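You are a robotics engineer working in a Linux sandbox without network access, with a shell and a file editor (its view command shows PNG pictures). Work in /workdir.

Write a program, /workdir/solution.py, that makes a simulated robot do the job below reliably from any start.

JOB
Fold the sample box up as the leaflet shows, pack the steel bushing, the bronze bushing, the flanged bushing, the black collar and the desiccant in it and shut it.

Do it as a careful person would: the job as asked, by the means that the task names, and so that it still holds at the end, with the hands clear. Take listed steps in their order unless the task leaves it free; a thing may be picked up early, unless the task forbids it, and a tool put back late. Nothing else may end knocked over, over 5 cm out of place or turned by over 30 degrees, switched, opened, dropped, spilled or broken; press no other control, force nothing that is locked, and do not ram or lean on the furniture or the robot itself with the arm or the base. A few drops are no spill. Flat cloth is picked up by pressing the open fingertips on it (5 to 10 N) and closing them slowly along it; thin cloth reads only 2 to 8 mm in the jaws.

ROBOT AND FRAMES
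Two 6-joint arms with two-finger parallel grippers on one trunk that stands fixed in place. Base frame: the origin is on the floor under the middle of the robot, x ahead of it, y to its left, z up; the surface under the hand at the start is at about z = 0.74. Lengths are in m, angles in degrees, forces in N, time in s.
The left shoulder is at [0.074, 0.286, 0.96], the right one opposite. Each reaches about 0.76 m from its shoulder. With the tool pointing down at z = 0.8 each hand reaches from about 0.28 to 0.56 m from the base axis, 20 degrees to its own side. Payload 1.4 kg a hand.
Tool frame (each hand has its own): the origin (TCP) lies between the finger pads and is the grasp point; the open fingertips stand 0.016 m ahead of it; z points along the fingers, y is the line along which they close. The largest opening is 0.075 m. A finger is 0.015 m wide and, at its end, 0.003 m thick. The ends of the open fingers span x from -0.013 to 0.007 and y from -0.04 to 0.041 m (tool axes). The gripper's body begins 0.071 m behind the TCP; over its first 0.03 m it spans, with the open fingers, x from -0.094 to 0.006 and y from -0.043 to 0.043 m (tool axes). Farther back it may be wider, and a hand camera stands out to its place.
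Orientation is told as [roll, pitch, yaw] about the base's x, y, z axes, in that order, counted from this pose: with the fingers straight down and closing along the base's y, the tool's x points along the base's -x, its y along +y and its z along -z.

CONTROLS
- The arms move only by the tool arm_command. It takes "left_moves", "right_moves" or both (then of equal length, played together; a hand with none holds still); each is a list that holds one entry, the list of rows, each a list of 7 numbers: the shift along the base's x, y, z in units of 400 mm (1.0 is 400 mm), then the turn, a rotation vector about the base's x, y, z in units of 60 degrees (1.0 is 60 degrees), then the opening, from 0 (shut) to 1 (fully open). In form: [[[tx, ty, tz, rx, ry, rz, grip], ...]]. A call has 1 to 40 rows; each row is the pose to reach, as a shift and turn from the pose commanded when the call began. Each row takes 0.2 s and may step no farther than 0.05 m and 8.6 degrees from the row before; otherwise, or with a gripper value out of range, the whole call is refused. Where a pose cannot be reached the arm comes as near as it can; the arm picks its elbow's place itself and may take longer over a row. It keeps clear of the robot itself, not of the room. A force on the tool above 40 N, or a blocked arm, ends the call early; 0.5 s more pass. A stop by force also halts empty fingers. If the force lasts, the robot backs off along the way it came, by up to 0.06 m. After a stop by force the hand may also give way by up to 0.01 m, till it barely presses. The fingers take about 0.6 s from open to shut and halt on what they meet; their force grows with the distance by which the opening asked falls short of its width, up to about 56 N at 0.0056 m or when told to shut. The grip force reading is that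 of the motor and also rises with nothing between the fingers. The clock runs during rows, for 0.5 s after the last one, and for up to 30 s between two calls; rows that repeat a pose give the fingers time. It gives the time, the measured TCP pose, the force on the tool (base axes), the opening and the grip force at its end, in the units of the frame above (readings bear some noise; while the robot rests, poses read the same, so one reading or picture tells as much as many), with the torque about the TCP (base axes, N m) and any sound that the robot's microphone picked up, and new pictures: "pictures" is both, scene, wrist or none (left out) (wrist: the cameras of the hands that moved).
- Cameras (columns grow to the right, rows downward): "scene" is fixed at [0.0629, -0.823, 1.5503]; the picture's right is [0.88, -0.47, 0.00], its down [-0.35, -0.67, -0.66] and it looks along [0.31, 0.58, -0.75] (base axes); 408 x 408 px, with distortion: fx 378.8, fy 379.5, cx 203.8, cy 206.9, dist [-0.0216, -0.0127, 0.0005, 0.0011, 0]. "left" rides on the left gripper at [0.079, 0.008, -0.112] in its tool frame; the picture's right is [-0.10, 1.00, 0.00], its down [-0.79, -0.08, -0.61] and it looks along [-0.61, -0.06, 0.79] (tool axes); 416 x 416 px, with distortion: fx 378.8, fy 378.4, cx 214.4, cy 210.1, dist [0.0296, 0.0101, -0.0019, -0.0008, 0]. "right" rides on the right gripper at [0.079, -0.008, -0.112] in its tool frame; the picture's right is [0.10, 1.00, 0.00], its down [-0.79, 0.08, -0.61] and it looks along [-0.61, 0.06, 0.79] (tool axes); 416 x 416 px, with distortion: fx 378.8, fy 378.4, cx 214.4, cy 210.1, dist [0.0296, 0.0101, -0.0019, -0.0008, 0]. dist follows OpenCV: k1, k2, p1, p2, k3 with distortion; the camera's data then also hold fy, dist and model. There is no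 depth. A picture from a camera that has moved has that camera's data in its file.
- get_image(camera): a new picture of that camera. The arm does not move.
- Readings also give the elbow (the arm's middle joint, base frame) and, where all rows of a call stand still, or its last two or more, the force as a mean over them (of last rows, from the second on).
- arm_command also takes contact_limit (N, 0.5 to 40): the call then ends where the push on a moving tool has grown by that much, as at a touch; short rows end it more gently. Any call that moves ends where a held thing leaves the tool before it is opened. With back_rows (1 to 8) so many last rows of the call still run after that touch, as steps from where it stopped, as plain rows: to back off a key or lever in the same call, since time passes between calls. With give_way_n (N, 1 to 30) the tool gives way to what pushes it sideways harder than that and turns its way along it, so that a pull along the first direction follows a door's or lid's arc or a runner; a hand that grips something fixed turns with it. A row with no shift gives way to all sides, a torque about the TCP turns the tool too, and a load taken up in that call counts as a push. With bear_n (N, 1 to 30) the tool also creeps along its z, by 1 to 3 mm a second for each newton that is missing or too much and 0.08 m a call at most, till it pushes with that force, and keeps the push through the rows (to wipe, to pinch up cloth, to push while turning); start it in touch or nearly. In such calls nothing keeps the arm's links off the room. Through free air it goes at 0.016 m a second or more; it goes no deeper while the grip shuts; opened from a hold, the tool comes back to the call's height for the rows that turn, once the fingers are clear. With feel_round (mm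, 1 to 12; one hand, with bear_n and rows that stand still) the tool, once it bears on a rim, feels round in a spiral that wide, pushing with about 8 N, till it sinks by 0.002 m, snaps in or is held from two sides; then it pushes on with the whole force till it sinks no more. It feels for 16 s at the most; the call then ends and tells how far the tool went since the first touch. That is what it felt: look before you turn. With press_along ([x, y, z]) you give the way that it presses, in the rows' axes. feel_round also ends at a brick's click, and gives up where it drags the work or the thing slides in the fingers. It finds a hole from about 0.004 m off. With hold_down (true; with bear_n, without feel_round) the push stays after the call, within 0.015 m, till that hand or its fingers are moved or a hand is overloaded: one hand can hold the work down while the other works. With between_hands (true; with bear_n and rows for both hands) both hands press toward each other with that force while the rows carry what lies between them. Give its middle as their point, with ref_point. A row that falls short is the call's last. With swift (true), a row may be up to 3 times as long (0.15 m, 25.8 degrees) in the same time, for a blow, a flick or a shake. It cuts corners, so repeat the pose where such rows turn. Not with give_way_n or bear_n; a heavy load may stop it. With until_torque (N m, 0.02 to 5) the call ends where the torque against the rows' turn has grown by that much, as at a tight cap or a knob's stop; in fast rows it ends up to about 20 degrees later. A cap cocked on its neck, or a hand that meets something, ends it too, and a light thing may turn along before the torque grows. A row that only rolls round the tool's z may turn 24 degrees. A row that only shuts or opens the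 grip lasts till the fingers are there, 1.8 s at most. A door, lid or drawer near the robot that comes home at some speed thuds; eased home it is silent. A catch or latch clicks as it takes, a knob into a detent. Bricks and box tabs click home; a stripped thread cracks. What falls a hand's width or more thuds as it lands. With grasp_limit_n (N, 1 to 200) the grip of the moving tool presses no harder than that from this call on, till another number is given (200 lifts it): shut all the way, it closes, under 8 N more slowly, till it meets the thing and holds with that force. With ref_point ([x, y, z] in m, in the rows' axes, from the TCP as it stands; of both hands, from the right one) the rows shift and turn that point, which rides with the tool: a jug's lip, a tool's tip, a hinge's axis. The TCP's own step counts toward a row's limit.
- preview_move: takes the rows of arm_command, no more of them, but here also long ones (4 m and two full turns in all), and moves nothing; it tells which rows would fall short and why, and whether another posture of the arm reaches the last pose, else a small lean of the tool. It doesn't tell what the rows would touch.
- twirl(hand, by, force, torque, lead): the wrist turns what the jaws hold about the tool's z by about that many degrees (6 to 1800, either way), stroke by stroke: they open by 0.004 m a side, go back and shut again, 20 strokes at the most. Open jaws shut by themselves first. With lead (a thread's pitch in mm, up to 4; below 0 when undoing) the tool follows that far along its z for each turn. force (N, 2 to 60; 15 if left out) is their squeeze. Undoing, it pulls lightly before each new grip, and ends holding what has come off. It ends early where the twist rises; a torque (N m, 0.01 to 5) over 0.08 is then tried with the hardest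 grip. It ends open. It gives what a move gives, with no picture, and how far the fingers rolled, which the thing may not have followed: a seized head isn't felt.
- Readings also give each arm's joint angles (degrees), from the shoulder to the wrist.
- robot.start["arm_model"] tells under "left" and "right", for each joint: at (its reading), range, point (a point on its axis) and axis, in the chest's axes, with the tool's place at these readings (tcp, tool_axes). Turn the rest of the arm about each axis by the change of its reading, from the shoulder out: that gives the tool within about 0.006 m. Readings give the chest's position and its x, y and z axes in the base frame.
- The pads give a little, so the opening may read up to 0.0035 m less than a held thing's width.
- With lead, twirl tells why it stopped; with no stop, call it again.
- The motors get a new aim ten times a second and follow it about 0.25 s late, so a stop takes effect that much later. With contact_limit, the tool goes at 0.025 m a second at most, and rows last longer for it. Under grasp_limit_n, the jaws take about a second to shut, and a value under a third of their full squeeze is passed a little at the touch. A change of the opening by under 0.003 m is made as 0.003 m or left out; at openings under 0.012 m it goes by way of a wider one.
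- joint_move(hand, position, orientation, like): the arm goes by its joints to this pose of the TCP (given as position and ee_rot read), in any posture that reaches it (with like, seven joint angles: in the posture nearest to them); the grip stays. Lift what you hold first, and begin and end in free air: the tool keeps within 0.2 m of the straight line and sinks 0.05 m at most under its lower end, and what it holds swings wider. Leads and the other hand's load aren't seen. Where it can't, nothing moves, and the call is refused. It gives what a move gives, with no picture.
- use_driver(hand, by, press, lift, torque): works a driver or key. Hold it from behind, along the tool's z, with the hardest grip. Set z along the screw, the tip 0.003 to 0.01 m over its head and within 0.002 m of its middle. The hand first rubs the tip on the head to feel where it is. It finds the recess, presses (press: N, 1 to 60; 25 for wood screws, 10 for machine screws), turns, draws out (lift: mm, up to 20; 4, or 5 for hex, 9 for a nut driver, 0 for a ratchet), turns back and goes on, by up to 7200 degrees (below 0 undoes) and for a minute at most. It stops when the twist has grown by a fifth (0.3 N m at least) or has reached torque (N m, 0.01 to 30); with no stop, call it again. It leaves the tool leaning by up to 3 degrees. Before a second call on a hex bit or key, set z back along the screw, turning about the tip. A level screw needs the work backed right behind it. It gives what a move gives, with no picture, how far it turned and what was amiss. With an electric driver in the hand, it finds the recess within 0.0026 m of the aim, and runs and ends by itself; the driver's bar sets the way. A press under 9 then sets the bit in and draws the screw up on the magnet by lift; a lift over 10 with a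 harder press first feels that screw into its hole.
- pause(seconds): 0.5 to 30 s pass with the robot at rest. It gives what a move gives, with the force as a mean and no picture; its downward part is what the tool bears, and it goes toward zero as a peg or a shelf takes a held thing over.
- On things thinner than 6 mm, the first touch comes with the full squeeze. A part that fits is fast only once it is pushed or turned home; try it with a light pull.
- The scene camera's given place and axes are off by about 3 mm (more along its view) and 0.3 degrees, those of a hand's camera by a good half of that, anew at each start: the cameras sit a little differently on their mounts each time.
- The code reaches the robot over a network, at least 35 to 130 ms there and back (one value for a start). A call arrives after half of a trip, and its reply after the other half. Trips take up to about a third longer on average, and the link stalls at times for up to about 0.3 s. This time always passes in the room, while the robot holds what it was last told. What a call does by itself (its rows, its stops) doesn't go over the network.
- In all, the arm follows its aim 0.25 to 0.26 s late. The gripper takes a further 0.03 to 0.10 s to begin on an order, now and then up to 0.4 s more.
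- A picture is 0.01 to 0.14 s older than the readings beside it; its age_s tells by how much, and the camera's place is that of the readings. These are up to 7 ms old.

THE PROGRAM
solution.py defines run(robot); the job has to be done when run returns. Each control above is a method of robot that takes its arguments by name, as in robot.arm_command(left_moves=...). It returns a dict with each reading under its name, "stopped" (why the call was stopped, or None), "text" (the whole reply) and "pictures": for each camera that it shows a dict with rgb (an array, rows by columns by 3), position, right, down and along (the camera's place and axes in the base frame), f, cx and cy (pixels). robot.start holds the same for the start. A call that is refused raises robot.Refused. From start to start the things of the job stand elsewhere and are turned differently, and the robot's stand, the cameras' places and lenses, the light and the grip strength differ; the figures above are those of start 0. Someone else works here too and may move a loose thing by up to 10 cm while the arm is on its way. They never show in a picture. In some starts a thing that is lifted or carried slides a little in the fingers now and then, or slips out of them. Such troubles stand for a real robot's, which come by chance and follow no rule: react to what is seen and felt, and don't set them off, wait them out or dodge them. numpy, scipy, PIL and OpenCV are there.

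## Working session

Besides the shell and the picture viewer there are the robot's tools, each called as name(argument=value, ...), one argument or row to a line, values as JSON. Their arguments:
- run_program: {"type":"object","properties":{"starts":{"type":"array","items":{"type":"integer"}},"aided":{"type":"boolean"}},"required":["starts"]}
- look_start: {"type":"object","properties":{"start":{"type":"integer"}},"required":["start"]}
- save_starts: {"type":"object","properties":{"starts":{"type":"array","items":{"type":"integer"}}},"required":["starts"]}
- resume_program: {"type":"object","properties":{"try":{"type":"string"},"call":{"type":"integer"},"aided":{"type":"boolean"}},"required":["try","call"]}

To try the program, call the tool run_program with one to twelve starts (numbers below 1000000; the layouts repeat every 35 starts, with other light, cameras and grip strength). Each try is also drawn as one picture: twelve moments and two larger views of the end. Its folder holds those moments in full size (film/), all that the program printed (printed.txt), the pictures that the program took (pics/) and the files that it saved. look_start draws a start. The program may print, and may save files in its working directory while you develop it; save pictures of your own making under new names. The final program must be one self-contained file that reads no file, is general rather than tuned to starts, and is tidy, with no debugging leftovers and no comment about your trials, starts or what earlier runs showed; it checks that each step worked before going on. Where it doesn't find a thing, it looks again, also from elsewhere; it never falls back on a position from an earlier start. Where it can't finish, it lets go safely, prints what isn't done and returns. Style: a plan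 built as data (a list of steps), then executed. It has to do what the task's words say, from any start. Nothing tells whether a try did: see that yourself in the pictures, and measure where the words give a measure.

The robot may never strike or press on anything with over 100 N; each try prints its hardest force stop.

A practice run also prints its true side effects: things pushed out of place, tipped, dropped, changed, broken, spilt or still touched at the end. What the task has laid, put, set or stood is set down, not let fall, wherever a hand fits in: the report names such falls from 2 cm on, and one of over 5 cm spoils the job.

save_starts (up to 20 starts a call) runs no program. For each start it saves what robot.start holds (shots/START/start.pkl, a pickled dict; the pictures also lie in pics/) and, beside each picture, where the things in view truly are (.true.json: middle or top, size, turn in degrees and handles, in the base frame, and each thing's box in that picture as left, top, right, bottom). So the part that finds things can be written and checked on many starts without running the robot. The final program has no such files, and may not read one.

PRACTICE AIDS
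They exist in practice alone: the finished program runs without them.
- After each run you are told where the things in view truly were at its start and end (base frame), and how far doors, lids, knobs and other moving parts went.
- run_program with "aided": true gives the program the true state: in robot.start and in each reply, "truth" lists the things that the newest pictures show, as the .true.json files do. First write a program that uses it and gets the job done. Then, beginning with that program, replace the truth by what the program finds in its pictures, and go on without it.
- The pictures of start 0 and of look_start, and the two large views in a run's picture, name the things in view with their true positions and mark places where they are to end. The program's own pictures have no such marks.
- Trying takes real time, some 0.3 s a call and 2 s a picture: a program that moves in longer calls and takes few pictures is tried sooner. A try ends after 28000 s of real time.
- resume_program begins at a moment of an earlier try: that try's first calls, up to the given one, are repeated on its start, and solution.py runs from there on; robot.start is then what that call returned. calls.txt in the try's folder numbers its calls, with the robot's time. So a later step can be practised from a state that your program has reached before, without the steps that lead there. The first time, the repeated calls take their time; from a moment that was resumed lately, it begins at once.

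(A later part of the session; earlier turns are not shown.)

```bash
cd /workdir && cat mk.sh && wc -l p*.py && cat p4_job.py
```

```text
# sh mk.sh            -> final program;  sh mk.sh dev LAST TRIES [folder step] -> with logging
cat p0_head.py p1_arm.py p2_box.py p3_see.py p4_job.py p5_fold.py p6_shut.py p7_pack.py > solution.py
if [ "$1" = dev ]; then cat dev.py >> solution.py; echo "LAST,TRIES=${2:-99},${3:-3}" >> solution.py
 if [ -n "$4" ]; then d=$(ls -d /workdir/runs/$4); echo "RESUME=('$d',$5)" >> solution.py; echo $d; grep -h "^ *[0-9][0-9]* $5 [a-z].*call" $d/log.txt; else echo "RESUME=None" >> solution.py; fi; fi
    53 p0_head.py
   290 p1_arm.py
    80 p2_box.py
   424 p3_see.py
   231 p4_job.py
   327 p5_fold.py
   253 p6_shut.py
   235 p7_pack.py
    84 pre.py
  1977 total


# ---------------------------------------------------------------- the work place

PARK = {'left': np.array([0.27, 0.33, 0.93]), 'right': np.array([0.30, -0.42, 0.93])}
CAMERA = np.array([0.079, 0, -0.128])                  # from the fingertips, in tool axes
STAND = 0.5, 0.08                                      # a looking hand keeps off the leaflet's stand, beyond this x and right of this y
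TRUNK = np.array([0.17, 0.4, 0.95])                    # and off the robot's trunk, which lies within these x, y and z


@functools.lru_cache
def hand_points(width):
    """Points on the surface of a hand, in tool axes from between the fingertips."""
    heights, backs, thicknesses = np.transpose(FINGER)
    points = [(x, s * (width / 2 + y), -h) for h in (0, 8, 16, 24, 34, 44, 54, 66, 78) for s in (-1, 1)
              for x in np.linspace(6, np.interp(h, heights, backs), 2 + h // 12) for y in (0, np.interp(h, heights, thicknesses))]
    points += [(x, y, z) for x in np.linspace(-94, 6, 9) for y in np.linspace(-43, 43, 8) for z in (-87, -117)]
    points += [(x, y, z) for x in (62, 76, 90, 105) for y in (-24, -8, 8, 24) for z in (-118, -138, -160)]
    return np.array(points) * MM


class Job:
    """The robot's hands and what is known of the box, the parts on the table (m) and those packed (mm in the box's axes)."""

    def __init__(self, robot):
        self.robot, self.box, self.parts, self.doubts, self.heard = robot, Box(), {}, {}, ''
        self.hands = {name: Hand(self, name) for name in PARK}
        self.left, self.right = self.hands.values()
        self.arms = {name: hand.arm for name, hand in self.hands.items()}
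        self.sight = Sight(self.arms, self.box)
        self.casts = {name: [] for name in robot.start['pictures']}
        self.first_views = {name: View(name, robot.start['pictures'][name], self.arms, casts) for name, casts in self.casts.items()}
        self.table_edge, self.standoff, self.packed = 0., 0., {}

    def take(self, reply):
        for arm in self.arms.values():
            arm.read(reply)
        self.heard += str(reply.get('heard', ''))
        return reply

    def view(self, name):
        return View(name, self.robot.get_image(camera=name)['pictures'][name], self.arms, self.casts[name])

    def other(self, hand):
        return self.left if hand is self.right else self.right

    def park(self, hand):
        w = dict(p=PARK[hand.name], R=DOWN)
        if self.room(w, OPEN) < 10:
            w['p'] = w['p'] * [1, 1.2, 1]
        if np.linalg.norm(hand.arm.pose()[0] - w['p']) > 0.04:
            hand.travel(w, height=85)

    def alone(self, hand):
        self.park(self.other(hand))
        return hand

    def room(self, w, width, skip=None):
        """How far (mm) a hand at this way point stays from the box's panels and the parts."""
        return self.gap(w['p'] + hand_points(round(width)) @ w['R'].T, skip)

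    def gap(self, points, skip=None):
        gaps = []
        for name, (R, t) in self.box.frames().items():
            if name != 'base':
                local = (points - t) @ R
                gaps.append(np.linalg.norm(local - np.clip(local, SLABS[name].min(0), SLABS[name].max(0)), axis=1).min() / MM)
        for name, xy in {**self.parts, **{name: self.box.at(*at, 0)[:2] for name, at in self.packed.items()}}.items():
            if name != skip:
                beside = np.linalg.norm(points[:, :2] - xy, axis=1) / MM - PARTS[name].diameter / 2
                over = (points[:, 2] - TABLE) / MM - PARTS[name].height - CARD
                gaps.append(np.hypot(np.maximum(beside, 0), np.maximum(over, 0)).min())
        return min(gaps)

    def apart(self, hand, w):
        """Whether an arm at this way point keeps well off the other one where that is parked."""
        arm, other = hand.arm, self.other(hand).arm
        parked = other.spine(other.posture(dict(p=PARK[other.hand], R=DOWN)))
        return np.linalg.norm(arm.spine(arm.posture(w))[:, None] - parked, axis=2).min() > 0.18

    def viewpoints(self, hand, target, distance):
        """The poses in reach from which the hand's camera has the target in clear view."""
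        arm = hand.arm
        for swing, tilt in [(s, t) for t in (0, 22) for s in (0, 50, -50, 95, -95)] + [(0, -18), (0, 36)]:
            R = facing(arm.bearing(target) + swing, tilt)
            w = dict(p=target - R @ (distance * SIGHTLINE + CAMERA), R=R, grip=OPEN)
            at_trunk = (np.abs(w['p'] + hand_points(OPEN) @ R.T) < TRUNK).all(1).any()
            if (w['p'][0] < STAND[0] or w['p'][1] > STAND[1]) and w['p'][2] > TABLE + 0.055 and not at_trunk:
                if self.room(w, OPEN) > 20 and self.gap(w['p'] + CAMERA[None] @ R.T) > 100 and arm.reach([w]) and self.apart(hand, w):
                    yield w

    def view_from(self, hand, w):
        """A picture from the way point, or from as near to it as the robot's own body lets the hand come."""
        try:
            hand.travel(dict(w, rows=2))
        except Stopped as stop:
            if 'would meet' not in str(stop):
                raise
        return self.view(hand.name)

    def imagine(self, hand, w):
        """The view that the hand's camera would have from a way point."""
        view = copy.copy(self.first_views[hand.name])
        view.q = hand.arm.posture(w) - hand.arm.offset
        self.sight.place(view)
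        return view

    def telling_views(self, hand, count, distances=(0.25,)):
        """Pictures of the box from where they tell the most."""
        panels = ['base', *list(self.doubts)[:2]] if self.doubts else ['base', 'top', 'lid', 'near side', 'far side']
        corners = dict(zip(PANELS, self.box.corners()))
        poses = [w for name in panels for d in distances for w in self.viewpoints(hand, corners[name].mean(0), d)]
        return [self.view_from(hand, poses[k]) for k in self.sight.best_views([self.imagine(hand, w) for w in poses], count)]

    def expect(self, shift, spin, hinges=None):
        """Notes what a move should do: the box may slip (mm, degrees), and hinges end at (angle, lowest, highest)."""
        self.sight.loosen(shift, spin)
        for name, (angle, low, high) in (hinges or {}).items():
            self.doubts[name] = low, high
            self.sight.settle(name, angle, (high - low) / 4)

    def digest(self, views):
        """Takes in pictures of the box, unless they don't show it near where it was."""
        state, cov = self.sight.get(), self.sight.cov.copy()
        for view in views:
            self.sight.place(view)
            for at in self.packed.values():
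                fill(view.free, view.project(self.box.at(*at, 0) + AROUND), 0)
        if views and self.sight.update(views, self.doubts) < 0.11:
            return True
        self.sight.set(state)
        self.sight.cov = cov
        return False

    def search(self, hand, swing=48):
        """Looks for the box all over the table: with the scene camera, and if that isn't enough with a hand's too."""
        views, spots = [self.view('scene')], [np.array([0.44, y, TABLE]) for y in (-0.2, -0.4, 0)]
        yaws = self.box.yaw + np.arange(-swing, swing, 4)
        while self.sight.find_box(views, yaws) < 0.4:
            if not spots:
                raise Trouble('the box is not to be seen')
            views += [self.view_from(hand, w) for w in list(self.viewpoints(hand, spots.pop(0), 0.34))[:2]]
        self.sight.loosen(20, 6)
        self.sight.update(views)

    def look(self, hand, count=2):
        """Measures where the box is and how far its hinges are folded."""
        if not self.digest(self.telling_views(hand, count)):
            self.search(hand)
            if not self.digest(self.telling_views(hand, count + 1)):
                raise Trouble('the box does not look as it should')
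        self.doubts = {}

    def arrive(self, hand, pose, height=60):
        """Brings the hand to pose(), which goes with the box, and makes sure from there that the box is still in place."""
        for _ in range(3):
            w = pose()
            hand.travel(w, height, settle=1)
            self.sight.loosen(1, 0.3)
            if not self.digest([self.view(hand.name)]):
                self.search(hand)
                self.look(hand)
            elif np.linalg.norm(pose()['p'] - w['p']) < 8 * MM:
                return hand.move(pose())
        raise Trouble('the box does not stay where it was seen')

    def box_stays(self, hand):
        """Whether the hand's camera, looking past the part that it holds, shows the box where it was."""
        view, before = self.view(hand.name), self.box.corners()[0]
        fill(view.free, view.project(view.tcp + 1.2 * AROUND * [1, 1, 1.6] - 0.034 * Z), 0)
        self.sight.loosen(2, 0.6)
        return self.digest([view]) and np.abs(self.box.corners()[0] - before).max() < 8 * MM

    def on_box(self, xy):
        return self.box.local([*xy, TABLE])[:2]

    def in_box(self, xy):
        return (np.abs(self.on_box(xy)) < (95, 80)).all()

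    def spot_parts(self, views, names, floor=TABLE):
        """The places of those of the named parts that the pictures show, in the box or outside it as floor tells."""
        spots = []
        for view in views:
            self.sight.place(view)
            for score, name, xy in view.rings(names, *view.field(floor), floor):
                if self.in_box(xy) == (floor > TABLE):
                    near = [spot for spot in spots if np.linalg.norm(next(iter(spot.values()))[1] - xy) < 0.02]
                    spots += [] if near else [{}]
                    spot = (near or spots[-1:])[0]
                    spot[name] = max(spot.get(name, (0, xy)), (score, xy), key=lambda entry: entry[0])
        scores = np.array([[spot.get(name, (0,))[0] for spot in spots] for name in names]).reshape(len(names), -1)
        pairs = zip(*linear_sum_assignment(scores, maximize=True))
        return {names[i]: spots[j][names[i]][1] for i, j in pairs if scores[i, j] > 0.42}

    def sight_part(self, hand, name, xy, floor=0):
        """Where a part near xy stands for this hand, or None. How large it looks tells how far away it is."""
        view = self.view(hand.name)
        self.sight.place(view)
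        found = [(score, spot) for height in range(-8, 7, 2)
                 for score, _, spot in view.rings([name], xy, 0.055, TABLE + (floor + height) * MM) if np.linalg.norm(spot - xy) < 0.035]
        best, at = max(found, default=(0, xy), key=lambda entry: entry[0])
        if best > 0.42:
            return np.mean([spot for score, spot in found if score > best - 0.06 and np.linalg.norm(spot - at) < 0.015], 0)
        return None

    def survey(self):
        """Looks over the table, each time where it is least well seen so far, till all parts that are not yet packed are found."""
        names, views, found = [name for name in PARTS if name not in self.packed], [], {}
        cells = np.mgrid[0.24:0.77:0.02, -0.5:0.45:0.02, TABLE:1].reshape(3, -1).T
        targets = np.mgrid[0.3:0.75:0.1, -0.4:0.45:0.13, TABLE:1].reshape(3, -1).T + np.random.uniform(-0.03, 0.03) * (X + Y)
        poses = [(hand, w) for hand in (self.right, self.left) for target in targets for w in self.viewpoints(self.alone(hand), target, 0.35)]
        clear = np.array([self.imagine(hand, w).clarity(cells) for hand, w in poses])
        need = np.where(cells[:, 1] > self.box.origin[1] + 0.12, 1, 0.05)
        while len(views) < (5 if len(found) == len(names) else 16):
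            k = np.argmax(clear @ need)
            need, clear[k] = need * (1 - 0.85 * clear[k]), 0
            views.append(self.view_from(self.alone(poses[k][0]), poses[k][1]))
            found = self.spot_parts(views, names)
        self.parts = found

    def let_go(self):
        """Opens both hands and takes them clear of the work."""
        for hand in (self.right, self.left):
            if self.room(hand.here(), hand.arm.width) < 20 or hand.arm.pose()[0][2] < TABLE + 0.05:
                with contextlib.suppress(Trouble, self.robot.Refused):
                    hand.arm.forget(hand.arm.aim)
                    hand.persist(dict(grip=min(OPEN, hand.arm.width + 16), rows=4, rough=True))
                    hand.persist(above(drawn_back(hand.here(), 45), 15, rough=True))
        for hand in (self.right, self.left, self.right):
            with contextlib.suppress(Trouble, self.robot.Refused):
                self.park(hand)
```

```bash
cd /workdir && cat p6_shut.py && grep -n "misfit" p*.py
```

```text
# ---------------------------------------------------------------- the front wall and its lock

class Straddle:
    """Poses of the left hand across the front wall, by its outer fingertip's y and z (mm); a roll below zero leans it outward."""

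    def __init__(self, job, x):
        self.box, self.x = job.box, x
        self.pitch = job.left.choose((25, 30, 35, 40), self.extremes)[0]

    def extremes(self, pitch):
        self.pitch = pitch
        return [self((83, 24), 0, 9), self((84, 36), 0, 36), self((120, 70), 0, 30)]

    def __call__(self, outer, roll, width, force=(0, 0), **more):
        middle = np.array(outer) - width / 2 * np.array([cos(roll), sin(roll)])
        pitch = np.interp(roll, [-50, 0], [12, self.pitch])
        R = self.box.R @ turn(X, roll) @ turn(Y, -pitch) @ DOWN
        w = dict(p=self.box.at(self.x, *middle), R=R, grip=width, ramp=True, push=self.box.R @ [0, *force], at=0)
        return drawn_back(w, 5.5 * sin(pitch), **more)


def hold_base(job):
    """The right hand bears on the base, leaning away from the front wall."""
    hand, box = job.right, job.box
    on = lambda: dict(p=box.at(-18, -55, CARD + 2), R=box.R @ turn(X, 30) @ DOWN, grip=0)
    job.arrive(hand, lambda: drawn_back(on(), 70))
    hand.move(above(on(), 8), settle=1)
    hand.bear(on(), 18)


def roll_in(job, span):
    """The outer finger pushes the front wall upright; the inner one then folds the inner wall down over the ears."""
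    hand, box, start = job.left, job.box, job.box.angle['front']

    def under(front, force=0, off=0):
        p, R = box.on('front', 0, 81.6 + np.interp(front, [30, 88], [38, 36]), -off, front=front)
        return span(box.local(p)[1:], -55, 72, force * (R[:, 2] @ box.R)[1:])

    hand.travel(drawn_back(under(start, 0, 6), 50), height=100, settle=1)
    hand.move(under(start, 0, 6), settle=1)
    job.expect(5, 2, {'front': (52, 35, 60), 'top': (40, 0, 80), 'inner': (65, 25, 88)})
    hand.persist(*[under(a, 4.5 * (a - start) / (89 - start)) for a in np.linspace(start, 88, 9)])
    for stage in (((84.5, 37), -55, 42, (-4, 0)), ((84.5, 36), -25, 38, (-2, -1.2)), ((84, 36), 0, 36, (-0.5, -2.5))):
        hand.persist(span(*stage, rows=8), dict(rows=5), grasp_limit_n=15)
    for z, hardest in ((26, 40), (20, 45), (16, 56), (14, 56)):
        hand.persist(span((83.5, z), 0, 32, (0, -6), rows=8), dict(rows=5), grasp_limit_n=15)
        for squeeze in (15, hardest):
            hand.persist(span((83, z - 2), 0, 9, (0, -6), rows=8, grip=0), dict(rows=5), grasp_limit_n=squeeze)
        if hand.arm.width < 11:
            break
    if not 6 < hand.arm.width < 14:
        raise Trouble('the inner wall does not fold down')
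    hand.persist(dict(push=NONE, rows=2), dict(grip=16, rows=3), span((86, 8), 0, 16, (0, -2), rows=6), dict(push=NONE, rows=2))
    hand.pinch(20, 6, 14, 'front wall')


def on_wall_top(box, x, z, y=75):
    return dict(p=box.at(x, y, z), R=box.R @ turn(X, 19) @ turn(Z, 90) @ DOWN, grip=0)


def seat_tabs(job):
    """The right hand presses on the wall's top while the left jaws work the tabs into their slots."""
    left, right, box = job.left, job.right, job.box
    right.persist(dict(push=NONE, rows=2))
    right.travel(on_wall_top(box, 76, 70), height=85, settle=1)
    right.move(on_wall_top(box, 76, 55), settle=1)
    right.bear(on_wall_top(box, 76, 51), 18)
    for press, squeeze in ((18, 10), (22, 6), (25, 20), (28, 8), (28, 30), (28, 12)):
        right.persist(dict(push=-press * Z, rows=3))
        for width in (13, 0):
            if 'click' not in job.heard:
                left.persist(dict(grip=width, rows=9), grasp_limit_n=squeeze)
    left.jaws(15)
    right.wait(5)
    right.persist(dict(push=NONE, rows=3), on_wall_top(box, 76, 80), dict(p=box.at(40, -80, 110)))
    left.persist(dict(grip=30, rows=4), *([] if 'click' in job.heard else [Straddle(job, -55)((108, 36), -30, OPEN, rows=8)]))
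    left.persist(drawn_back(left.here(), 70))


def lock_front(job):
    if job.box.angle['front'] > 80:
        return
    job.alone(job.right)
    place_box(job, 'front', WALLED_Y)
    for side in ('far', 'near'):
        slide(job, None, f'{side} side')
    job.look(job.right)
    hold_base(job)
    job.heard = ''
    try:
        roll_in(job, Straddle(job, -55))
        seat_tabs(job)
    finally:
        if 'click' in job.heard:
            job.expect(4, 2, {'front': (89, 87, 91), 'top': (88, 80, 96), 'inner': (91, 84, 100)})
            job.expect(0, 0, {f'{side} {name}': (89, 86, 91) for side in ('near', 'far') for name in ('side', 'front ear')})
    job.look(job.alone(job.right), 3)
    if job.box.angle['front'] < 80:
        raise Trouble('the inner wall does not lock')


# ---------------------------------------------------------------- the lid

def pin_base(job):
    """The left hand bears on the base, reaching in over the front wall with its body turned away from the right hand."""
    hand, p = job.left, job.box.at(-35, 8, CARD + 2)
    on = lambda tilt: above(dict(p=p, R=facing(hand.arm.bearing(p), tilt) @ turn(Z, 45), grip=0), 4 * sin(tilt))
    tilt = hand.choose((31, 35, 39), lambda tilt: [above(on(tilt), 70), on(tilt)])[0]
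    hand.travel(above(on(tilt), 8), height=75, settle=1)
    hand.bear(on(tilt), 18)


def look_at_lid(job):
    """The scene camera tells roughly how the lid stands, before a hand goes near to measure it."""
    job.park(job.alone(job.right))
    view = job.view('scene')
    stands = [dict(back=back, lid=lid) for back in range(0, 91, 10) for lid in range(0 if back < 60 else 60, 91, 10)]
    job.sight.place(view)
    job.sight.weigh([view])
    stand = min(stands, key=lambda angles: job.sight.misfit([view], **angles) - 0.04 * (angles == stands[-1]))
    job.expect(3, 1.5, {name: (angle, angle - 15, min(angle + 15, 93)) for name, angle in stand.items()})
    job.look(job.right, 3)


def raise_back(job):
    """Creases the back wall by the far wing, while the box is empty and can be held down from inside."""
    hand, left, box = job.right, job.left, job.box

    def held(back, stance, force=0):
        p = box.on('far wing', 104, -171, back=back, lid=0, far_wing=88)[0]
        R = box.R @ turn(X, stance[0] - back) @ turn(Y, -stance[1]) @ turn(Z, 90) @ DOWN
        return dict(p=p, R=R, push=force * box.frames(back=back, lid=0)['lid'][0][:, 2], at=0)

    def astride(back, stance):
        w = held(back, stance)
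        return dict(w, p=w['p'] - 45 * MM * box.R @ turn(X, stance[0] - back) @ -Z, grip=34 + stance[1] / 2)

    for _ in range(3):
        if box.angle['back'] + box.angle['lid'] > 30:
            return
        if box.angle['far wing'] < 79:
            fold_wing(job, 'far wing')
        place_box(job, 'far', WALLED_Y)
        start = max(0, box.angle['back'])
        arc = lambda stance: [held(a, stance, min(2, a / 8)) for a in np.arange(start, 89, 4)]
        stances = [(roll, pitch) for roll in (35, 28, 20, 12) for pitch in (0, 10, 20)]
        stance, n = hand.choose(stances, lambda stance: [astride(start, stance)] + arc(stance))
        job.arrive(hand, lambda: astride(start, stance))
        pin_base(job)
        hand.move(held(start, stance), settle=1)
        try:
            hand.pinch(50, 1, 7, 'far wing')
        except Trouble:
            job.expect(3, 1.5, {'far wing': (60, 0, 92)})
            raise
        job.expect(3, 1.5, {'back': (38, 0, 55), 'lid': (2, -5, 20), 'top': (87, 78, 96), 'inner': (93, 84, 102)})
        way = arc(stance)[:max(1, n - 1)]
        hand.persist(*way)
        hand.wait(10)
        hand.persist(*way[:12:-1], held(46, stance))
        hand.jaws(30)
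        hand.move(astride(46, stance))
        home = unit((left.arm.points[0] - left.here()['p']) * [1, 1, 0])
        left.persist(dict(push=NONE, rows=2), dict(p=left.here()['p'] + 0.06 * Z + 0.03 * home),
                     dict(p=left.here()['p'] + 0.07 * Z + 0.17 * home))
        job.look(job.alone(hand))
    raise Trouble('the back wall does not stay up')


def press_home(job):
    """Presses the front wall's top level again, since raising the back wall lifts it a little."""
    hand, box = job.alone(job.right), job.box
    job.arrive(hand, lambda: on_wall_top(box, 0, 75))
    hand.move(on_wall_top(box, 0, 56, 76), settle=1)
    hand.bear(on_wall_top(box, 0, 51, 76), 22)
    hand.persist(dict(push=-29 * Z, rows=5))
    hand.wait(3)
    hand.persist(dict(push=NONE, rows=3), on_wall_top(box, 0, 90))
    job.expect(2, 1, {'front': (89, 45, 91), 'top': (89, 84, 96), 'inner': (90, 84, 96)})
    job.look(hand)
    if box.angle['front'] < 80:
        raise Trouble('the front wall has come open')


def on_lid(box, back, lid, s, off, roll, force=0, **more):
    """The right hand's shut tip at the lid's outside, s mm from its hinge."""
    p, R = box.on('lid', -20, -128.8 - s, -off, back=back, lid=lid)
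    return dict(p=p, R=box.R @ turn(X, roll) @ DOWN, push=force * R[:, 2], at=0, grip=0, **more)


def push_lid(job, stages):
    """Pushes the lid on through (back wall's angle, lid's angle, the hand's roll, force); gives whether it follows."""
    hand, box = job.right, job.box
    for back, lid, roll, force in stages:
        w = on_lid(box, back, lid, 105, 2, roll, force, rows=5, rough=True)
        hand.persist(w)
        if (w['p'] - hand.arm.pose()[0]) @ unit(w['push']) > 14 * MM:
            return False
    return True


def tuck_wing(job):
    """Frees a near wing that lands on the side's edge: one fingertip pushes the lid on while the other presses the wing in."""
    box = job.box

    def astride(lid, width, lean):
        p, R = box.on('lid', -39, -233.8, -2, back=89, lid=lid)
        axes = box.R @ turn(X, 32) @ turn(Y, -lean) @ turn(Z, -90) @ DOWN
        return dict(p=p - width / 2 * MM * axes[:, 1], R=axes, grip=width, ramp=True, push=2 * R[:, 2], at=width / 2, rows=5, rough=True)

    job.right.persist(on_lid(box, 89, 28, 105, 2, 32, 2, rows=5, rough=True), *[astride(*stage) for stage in (
        (28, 0, 0), (28, 72, -6), (28, 72, 25), (30, 44, 25), (44, 44, 25), (56, 44, 25), (56, 72, 25), (56, 72, -10), (56, 0, -10))])


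def close_lid(job):
    """The right hand pushes the lid over. The left holds the front wall, and its inner finger guides the flap in."""
    left, right, box = job.left, job.right, job.box
    job.look(job.alone(right))
    if box.angle['back'] + box.angle['lid'] < 70:
        place_box(job, 'far', WALLED_Y, slack=2.5)
    back, lid, span = box.angle['back'], box.angle['lid'], Straddle(job, -30)
    horn = lambda roll, width=12: span((73 + width * cos(roll), 43 + width * sin(roll)), roll, width, ramp=False)
    right.travel(on_lid(box, back, lid, 175, 35, 10), height=120)
    right.move(on_lid(box, back, lid, 150, 35, 22, rough=True), on_lid(box, back, lid, 120, 22, 30, rough=True))
    left.travel(above(span((92, 35), -32, 32), 35), height=85, settle=1)
    left.move(span((92, 35), -32, 32), settle=1)
    left.persist(dict(horn(-32), rows=4), settle=1)
    left.pinch(6, 7, 22, 'front wall')
    job.expect(6, 3, {'back': (47, 30, 91), 'lid': (25, 0, 92)})
    right.persist(*[on_lid(box, max(b, back), max(a, lid), 110, 2, 34, force, rows=4, rough=True) for b, a, force in
                    ((50, 4, 0.5), (65, 8, 1), (80, 10, 1.5), (88, 20, 2), (89, 35, 2)) if b + a > back + lid + 5])
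    seated = push_lid(job, [(89, 44, 32, 2), (89, 53, 30, 2), (89, 62, 28, 2)])
    if not seated:
        tuck_wing(job)
        seated = push_lid(job, [(89, 62, 28, 2)])
    if seated:
        left.persist(dict(horn(-17), grip=0, rows=6))
        seated = push_lid(job, [(89, angle, 25, 2.5) for angle in (68, 76, 84)])
    if not seated:
        right.persist(on_lid(box, 85, 25, 110, 10, 34, rows=10, rough=True), on_lid(box, 45, 15, 120, 25, 30, rows=8, rough=True))
    left.jaws(20)
    left.persist(drawn_back(left.here(), 45), span((135, 90), -35, 20))
    if seated:
        right.persist(on_lid(box, 90, 90, 105, 2, 15, 3, rows=4), on_lid(box, 90, 90, 105, 2, 15, 7, rows=4))
        right.wait(8)
        right.persist(dict(push=NONE, rows=3), on_lid(box, 85, 80, 105, 50, 15, rows=8))
    right.move(dict(p=box.at(-20, box.local(right.here()['p'])[1], 215), rough=True))
    box.angle.update(back=50, lid=45)
    look_at_lid(job)
    if box.angle['lid'] + box.angle['back'] < 172:
        raise Trouble('the lid does not stay shut')
p3_see.py:338:    def misfit(self, views, **angles):
p3_see.py:347:    def misfit_elsewhere(self, views):
p3_see.py:348:        """The least misfit with the box some centimetres off its place."""
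p3_see.py:349:        origin, misfits = self.box.origin, []
p3_see.py:353:                misfits.append(self.misfit(views))
p3_see.py:355:        return min(misfits)
p3_see.py:358:        """Prepares the pictures for misfit, from where the box is taken to be."""
p3_see.py:366:        """Takes in new pictures. For the hinges in ranges, all angles in between are tried. Gives the misfit."""
p3_see.py:369:        misfit = self.misfit(views)
p3_see.py:372:            other = min(np.arange(low, high + 1, 3), key=lambda a: self.misfit(views, **{key: a}))
p3_see.py:378:                if self.misfit(views) < misfit - 0.002:
p3_see.py:379:                    cov, misfit = again, self.misfit(views)
p3_see.py:383:        return misfit
p6_shut.py:122:    stand = min(stands, key=lambda angles: job.sight.misfit([view], **angles) - 0.04 * (angles == stands[-1]))
```

```bash
cd /workdir && sed -n 330,424p p3_see.py && cat p7_pack.py
```

```text
                step = np.linalg.solve(total, (J.T * w) @ shift - weight @ x)
            x = x + step
            self.set(prior + x[:n])
        for k, view in enumerate(views):
            view.jitter = x[n + 6 * k:][:6]
            self.place(view)
        return np.linalg.inv(total)[:n, :n]

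    def misfit(self, views, **angles):
        """The pixels in which the box's shape and the pictures disagree, as a share of those it covers."""
        frames, wrong, covered = self.box.frames(**angles), 0, 1
        for view in views:
            shape = view.shape(frames)
            wrong += np.sum(np.maximum(view.evidence * (1 - 2. * shape), 0))
            covered += view.covered
        return wrong / covered

    def misfit_elsewhere(self, views):
        """The least misfit with the box some centimetres off its place."""
        origin, misfits = self.box.origin, []
        for shift in 0.025 * np.mgrid[-4:5, -4:5, 0:1].reshape(3, -1).T:
            if np.linalg.norm(shift) > 0.03:
                self.box.origin = origin + shift
                misfits.append(self.misfit(views))
        self.box.origin = origin
        return min(misfits)

    def weigh(self, views):
        """Prepares the pictures for misfit, from where the box is taken to be."""
        frames = self.box.frames()
        for view in views:
            shape = view.shape(frames)
            view.evidence = view.card(shape) * cv2.dilate(shape, np.ones((101, 101), np.uint8))
            view.covered = np.sum(shape & view.free)

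    def update(self, views, ranges=None):
        """Takes in new pictures. For the hinges in ranges, all angles in between are tried. Gives the misfit."""
        prior, cov = self.get(), self.fit(views)
        self.weigh(views)
        misfit = self.misfit(views)
        for name, (low, high) in (ranges or {}).items():
            key = name.replace(' ', '_')
            other = min(np.arange(low, high + 1, 3), key=lambda a: self.misfit(views, **{key: a}))
            if abs(other - self.box.angle[name]) > 5:
                before = self.get()
                prior[self.FOLDS + HINGES.index(name)] = np.radians(other)
                self.set(prior)
                again = self.fit(views)
                if self.misfit(views) < misfit - 0.002:
                    cov, misfit = again, self.misfit(views)
                else:
                    self.set(before)
        self.cov = cov
        return misfit

    def find_fingertips(self, views):
        """The fingertips in the mean of a hand's pictures tell how its camera sits."""
        view, first = views[0], self.FIRST[views[0].name] + 9
        grey = np.mean([v.rgb.mean(2) for v in views], 0)
        for s in (-1, 1):
            camera = self.place(view)[9:15]
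            points = view.on_hand([(3.5, s * view.width / 2, 0), (6, s * (view.width / 2 + 1), 0)])
            uv = view.project(points)
            u0, v0 = np.round(uv[1]).astype(int) - 18
            patch = grey[v0:v0 + 44, u0:u0 + 37]
            dark = patch < (np.percentile(patch, 5) + np.median(patch[:6])) / 2
            top = np.argmax(np.cumprod(dark[::-1].sum(1) > 1)[::-1])
            if 2 < top < 34:
                columns = np.flatnonzero(dark[top + 6])
                found = [u0 + (columns[0] - 0.5 if s > 0 else columns[-1] + 0.5), v0 + top - 0.5]
                H = np.zeros((2, len(self.cov)))
                H[:, first:first + 6] = -view.wrench(points, np.eye(2)) @ camera.T
                gain = self.cov @ H.T @ np.linalg.inv(H @ self.cov @ H.T + np.eye(2))
                self.set(self.get() + gain @ (found - uv.diagonal()))
                self.cov -= gain @ H @ self.cov

    def find_box(self, views, yaws):
        """Puts the box, at one of the yaws, where its ground plan best matches the pictures; gives the match, 1 at best."""
        cell, box, best = 0.006, self.box, (0,)
        grid = np.stack(np.meshgrid(np.arange(-0.2, 1.2, cell), np.arange(-1, 0.8, cell), indexing='ij'), -1)
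        seen, slabs = np.zeros(grid.shape[:2], np.float32), [slab - box.origin for slab in box.corners()]
        for view in views:
            self.place(view)
            uv = view.project(np.dstack([grid, np.full(seen.shape, TABLE)]))
            seen += lookup(view.card().astype(np.float32), uv) * view.shows(uv)
        for spin in yaws - box.yaw:
            shape = np.zeros((121, 121), np.uint8)
            for slab in slabs:
                fill(shape, (slab @ turn(Z, spin).T)[:, 1::-1] / cell + 60)
            pattern = 2. * shape - cv2.dilate(shape, np.ones((9, 9), np.uint8))
            score = cv2.filter2D(np.clip(seen, -1, 1), -1, pattern, borderType=cv2.BORDER_CONSTANT) / np.abs(pattern).sum()
            best = max(best, (score.max(), spin, *grid.reshape(-1, 2)[score.argmax()]))
        if best[0] > 0.2:
            box.yaw, box.origin = box.yaw + best[1], np.array([*best[2:], TABLE])
        return best[0]


# ---------------------------------------------------------------- packing

def grasp(job, hand, name, xy, tilt, spare, floor=0, headings=None):
    """The best way for a hand, tilted so far, to stand round a part at xy with spare mm in the jaws; None if there is none."""
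    part, best = PARTS[name], (3, None)
    ahead, leeway = np.interp(tilt, [44, 51, 52], [4, -2, -8]), 0 if floor or tilt > 45 else 8 * MM
    for heading in headings or hand.arm.bearing(xy) + np.array([0, 15, -15, 30, -30, 50, -50, 70, -70, 90, -90]):
        z = floor + max(6 + (part.diameter - part.waist) / 4, 1.6 * (tilt - 45)) + 5.5 * sin(tilt) + ahead * cos(tilt)
        w = drawn_back(dict(p=np.array([*xy, TABLE + z * MM]), R=facing(heading, tilt), push=NONE), -ahead)
        beyond = dict(w, p=w['p'] + leeway * turn(Z, hand.arm.bearing(xy)) @ X)
        if hand.arm.reach([above(beyond, 66 if floor else 36), w]) == 2 and job.apart(hand, w):
            room = min(10, job.room(w, part.diameter + spare, name))
            best = max(best, (room, w), key=lambda entry: entry[0])
            if room == 10:
                break
    return best[1]


def in_the_way(job, xy):
    """Whether a part there would meet the box's front or the left hand at work on it."""
    return FAR_X - 0.13 < xy[0] < FAR_X + 0.15 and xy[1] < WALLED_Y + (0.22 if xy[0] < FAR_X + 0.02 else 0.19)


def free_spots(job, name, spots):
    """Those of the spots that leave room round a part, the roomiest first."""
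    room = lambda xy: min([np.linalg.norm(xy - other) for n, other in job.parts.items() if n != name] + [0.12])
    return sorted((xy for xy in np.array(spots) if room(xy) > 0.07), key=lambda xy: -room(xy))


def free_slots(job, name):
    """Places in the box that are clear of the packed parts and of the way of wings and flap, nearest to the part's own first."""
    radius, own = PARTS[name].diameter / 2, np.array(PARTS[name].slot)
    spots = own + 4 * np.mgrid[-28:29, -20:21].reshape(2, -1).T
    gaps = [np.linalg.norm(spots - at, axis=1) - PARTS[other].diameter / 2 for other, at in job.packed.items()]
    room = np.min([*gaps, 86 - np.abs(spots[:, 0]), 72 - np.abs(spots[:, 1] + 8)], 0) - radius
    order = np.argsort(np.linalg.norm(spots - own, axis=1) - 5 * np.minimum(room, 6))
    return [job.box.at(*spots[k], 0)[:2] for k in order if room[k] > 2][:24]


def plan_carry(job, name, goals, hands, floor=0):
    """A hand, how it takes the part, and how it sets it down at the first of the goals that it can; or None."""
    headings = [job.box.yaw + swing for swing in (0, 15, -15)] if floor else None
    for tilt in (0, 10, 20) if floor else (0, 10, 20, 30, 38, 44, 47, 49, 51, 52):
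        for hand in hands:
            pick = grasp(job, hand, name, job.parts[name], tilt, 24)
            for goal in goals if pick else []:
                place = grasp(job, hand, name, goal, tilt, 9 if floor else 20, floor, headings)
                if place:
                    return hand, pick, place, goal
    return None


def take_hold(hand, part, pick):
    """Shuts the jaws on a part, above its flange and well below its top; gives how much higher (mm) than planned they hold it."""
    up = 0
    for last in (False, False, True):
        hand.move(above(pick, 20), above(pick, up, rows=3), settle=3, within=3)
        hand.jaws(0, 40)
        hang, on_flange = (hand.arm.pose()[0] - pick['p'])[2] / MM, hand.arm.width > part.waist + 4
        if last or (hang < 7 and not on_flange):
            return hang
        hand.jaws(part.diameter + 20)
        up += 3 if on_flange else -3


def carry(job, name, hand, pick, place, goal, floor=0):
    """Takes a part to the goal. Gives whether it is seen to stand there; else its place is known anew or not at all."""
    part, xy, height = PARTS[name], job.parts[name], 78 if floor else 46
    job.alone(hand).travel(above(pick, 32, grip=part.diameter + 24), height=42, settle=1)
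    seen = job.sight_part(hand, name, xy)
    del job.parts[name]
    if seen is None:
        return False
    if np.linalg.norm(seen - xy) > 0.008:
        job.parts[name] = seen
        return False
    pick = dict(pick, p=pick['p'] + [*(seen - xy), 0], rough=True)
    hang = take_hold(hand, part, pick)
    pick, place, height = above(pick, hang), above(place, hang), height + max(0, hang)
    try:
        hand.pinch(40, part.waist - 5, part.waist + 4, name)
        hand.travel(above(place, 60 if floor else 30), height, settle=1)
        if floor and not job.box_stays(hand):
            raise Trouble('the box has moved')
        hand.move(above(place, 8), settle=1)
    except Trouble:
        if hand.arm.width > part.waist - 5 and np.linalg.norm(hand.arm.pose()[0] - pick['p']) > 0.01:
            hand.travel(pick, height)
        hand.jaws(part.diameter + 8)
        hand.move(above(hand.here(), 50, rough=True))
        return False
    hand.persist(dict(place, push=-1.5 * Z, at=0, rows=3), dict(rows=2), dict(push=NONE, rows=2))
    hand.persist(dict(grip=part.waist + (9 if floor else 20), rows=5))
    hand.persist(above(place, 62 if floor else 40, rough=True, rows=4))
    seen = job.sight_part(hand, name, goal, floor)
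    if seen is not None:
        job.parts[name] = seen
    return seen is not None and np.linalg.norm(seen - goal) < 0.02


def rake(job, name):
    """Draws a part that is too far off to be grasped nearer, under the fingertips of the left hand laid on its side."""
    hand, xy = job.alone(job.left), job.parts[name]
    bearing = hand.arm.bearing(xy)
    near = -turn(Z, bearing) @ X

    def on(stance, mm):
        return dict(p=[*xy, TABLE + (PARTS[name].height + 2) * MM] + mm * MM * near, R=facing(bearing, stance[0]) @ turn(Z, stance[1]), grip=0)

    stances = [(tilt, roll) for tilt in (52, 56, 60, 64) for roll in (90, -90)]
    stance, n = hand.choose(stances, lambda stance: [above(on(stance, 4), 26), on(stance, 4), on(stance, 50)])
    if n < 3:
        raise Trouble(f'the {name} is out of reach')
    hand.travel(above(on(stance, 4), 12), height=46, settle=1)
    hand.bear(on(stance, 4), 5)
    hand.persist(dict(on(stance, 50), push=2 * near - 5 * Z), dict(push=NONE, rows=2), above(on(stance, 50), 40), step=0.006)
    job.parts[name] = xy + 0.04 * near[:2]


def clear_the_way(job):
    """Finds the parts, and sets aside those that stand where the box's front is to be worked on."""
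    spots = [(x, y) for y in np.arange(0.04, 0.3, 0.04) for x in np.arange(0.32, 0.55, 0.04)]
    job.survey()
    for name in PARTS:
        for _ in range(5):
            if name in job.parts and in_the_way(job, job.parts[name]):
                plan = plan_carry(job, name, free_spots(job, name, spots), [job.left])
                if plan and not carry(job, name, *plan) and name not in job.parts:
                    job.survey()


def look_inside(job):
    """Makes sure of the box's place, and notes which parts stand in it."""
    hand, box, back = job.alone(job.right), job.box, job.box.angle['back']
    job.expect(4, 2, {'back': (back, back - 15, back + 5)})
    job.look(hand)
    place_box(job, 'far', WALLED_Y, slack=2.5)
    poses = list(job.viewpoints(hand, box.at(0, 0, 20), 0.25))
    inside = job.spot_parts([job.view_from(hand, w) for w in poses[:3]], list(PARTS), TABLE + CARD * MM)
    job.parts = {name: xy for name, xy in job.parts.items() if name not in inside}
    job.packed = {name: job.on_box(xy) for name, xy in inside.items()}


def pack(job, name):
    """The right hand puts the part in its place; a part beyond its reach is first set down nearer."""
    relay = [(x, y) for x in np.arange(0.36, 0.47, 0.025) for y in np.arange(-0.06, 0.07, 0.025) if np.hypot(x - 0.06, y + 0.3) < 0.47]
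    for _ in range(10):
        if name not in job.parts:
            look_inside(job)
        if name in job.packed:
            return
        if name not in job.parts:
            job.survey()
        if name not in job.parts:
            raise Trouble(f'the {name} is not to be seen')
        plan = plan_carry(job, name, free_slots(job, name), [job.right], CARD)
        if plan:
            done = carry(job, name, *plan, CARD)
            if name in job.parts and job.in_box(job.parts[name]):
                job.packed[name] = job.on_box(job.parts.pop(name))
                if done:
                    return
            continue
        plan = plan_carry(job, name, free_spots(job, name, relay), [job.left, job.right])
        if plan:
            carry(job, name, *plan)
        else:
            rake(job, name)
    raise Trouble(f'the {name} does not get into the box')


def check_contents(job):
    look_inside(job)
    for name in PARTS:
        if name not in job.packed:
            pack(job, name)


def clear_hands(job):
    job.park(job.left)
    job.park(job.right)


# ---------------------------------------------------------------- the plan

PLAN = [
    ('find the blank', find_blank),
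    ('calibrate the right hand', calibrate, 'right'),
    ("find the table's edge", find_table_edge),
    ('square the blank', place_box, 'far', FLAT_Y),
    ('calibrate the left hand', calibrate, 'left'),
    ('find the parts', clear_the_way),
    *[(f'fold up the {side} side', fold_up, f'{side} side', FLAT_Y) for side in ('far', 'near')],
    *[(f'fold in the {side} {end} ear', fold_ear, side, end) for side in ('near', 'far') for end in ('back', 'front')],
    ('crease the inner wall', fold_up, 'inner', FLAT_Y),
    ('raise the front wall', fold_up, 'front', FLAT_Y),
    ('roll in and lock the inner wall', lock_front),
    ('fold up the near wing', fold_wing, 'near wing'),
    ('fold up the flap', fold_up, 'flap', WALLED_Y),
    ('fold up the far wing', fold_up, 'far wing', WALLED_Y),
    ('raise the back wall', raise_back),
    ('press the front wall home', press_home),
    *[(f'pack the {name}', pack, name) for name in PARTS],
    ('check the contents', check_contents),
    ('shut the lid', close_lid),
    ('take the hands clear', clear_hands),
]


def attempt(job, step, arguments, tries=3):
    """Does a step; after a trouble it lets go, looks at the box and begins the step anew. Gives the last trouble, if it fails."""
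    trouble = None
    for _ in range(tries):
        try:
            if trouble and step not in (find_blank, calibrate):
                job.expect(8, 3)
                job.look(job.right, 3)
            return step(job, *arguments)
        except (Trouble, job.robot.Refused) as error:
            trouble = error
            if "robot's body" in str(error):
                job.standoff = min(job.standoff + 0.015, 0.03)
            job.let_go()
    return trouble


def run(robot):
    job = Job(robot)
    for number, (_, step, *arguments) in enumerate(PLAN):
        trouble = attempt(job, step, arguments)
        if trouble:
            print(f'Stopped: {trouble}. Not done: ' + '; '.join(entry[0] for entry in PLAN[number:]) + '.')
            return
```

```bash
cd /workdir && for f in p0_head p1_arm p2_box p3_see p4_job p5_fold p6_shut p7_pack; do diff old/c132/$f.py $f.py; done
```

```text
9a10
> CHECKS = 4                                             # for room, from one way point to the next: a thin wall must not slip between
244c245
<         for f in np.linspace(0, 1, int(np.abs(q1 - q0).max() / 0.08) + 2)[1:-1]:
---
>         for f in np.linspace(0, 1, (int(np.abs(q1 - q0).max() / 0.08) + 1) * CHECKS + 1)[1:-1]:
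255c256
<         self.move(*way, w, step=0.04, twist=7.5, settle=settle)
---
>         self.move(*way[::CHECKS], w, step=0.04, twist=7.5, settle=settle)
346a347,356
>     def misfit_elsewhere(self, views):
>         """The least misfit with the box some centimetres off its place."""
>         origin, misfits = self.box.origin, []
>         for shift in 0.025 * np.mgrid[-4:5, -4:5, 0:1].reshape(3, -1).T:
>             if np.linalg.norm(shift) > 0.03:
>                 self.box.origin = origin + shift
>                 misfits.append(self.misfit(views))
>         self.box.origin = origin
>         return min(misfits)
> 
396,397c406,407
<     def find_box(self, views, swing):
<         """Puts the box, turned by up to swing, where its ground plan best matches the pictures; gives the match, 1 at best."""
---
>     def find_box(self, views, yaws):
>         """Puts the box, at one of the yaws, where its ground plan best matches the pictures; gives the match, 1 at best."""
405c415
<         for spin in range(-swing, swing, 4):
---
>         for spin in yaws - box.yaw:
113,114d112
<         if not poses:
<             raise Trouble(f'the {hand.name} hand cannot look at the box')
131c129
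<         if self.sight.update(views, self.doubts) < 0.11:
---
>         if views and self.sight.update(views, self.doubts) < 0.11:
140c138,139
<         while self.sight.find_box(views, swing) < 0.4:
---
>         yaws = self.box.yaw + np.arange(-swing, swing, 4)
>         while self.sight.find_box(views, yaws) < 0.4:
20c20,21
<     job.sight.find_fingertips(views)
---
>     if views:
>         job.sight.find_fingertips(views)
61,63c62,64
< def slide(job, goal, name='far side'):
<     """Pinches a raised side, which stands it upright, and slides the box by it to the goal, if there is one."""
<     hand, box, wall = job.right, job.box, Crease(job, name)
---
> def slide(job, goal, *names):
>     """Pinches the first of these sides in reach, which stands it upright, and slides the box by it to the goal, if there is one."""
>     hand, box = job.right, job.box
66c67,70
<     wall.choose(lambda: [grasp(70), grasp(26), moved(grasp(27)), moved(grasp(70))])
---
>     for name in names:
>         wall = Crease(job, name)
>         if wall.choose(lambda: [grasp(70), grasp(26), moved(grasp(27)), moved(grasp(70))]) == 4:
>             break
90c94,97
<         (slide if walled else drag)(job, np.array([x, y, TABLE]))
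---
>         if walled:
>             slide(job, np.array([x, y, TABLE]), *[name for name in ('far side', 'near side') if job.box.angle[name] > 70])
>         else:
>             drag(job, np.array([x, y, TABLE]))
```

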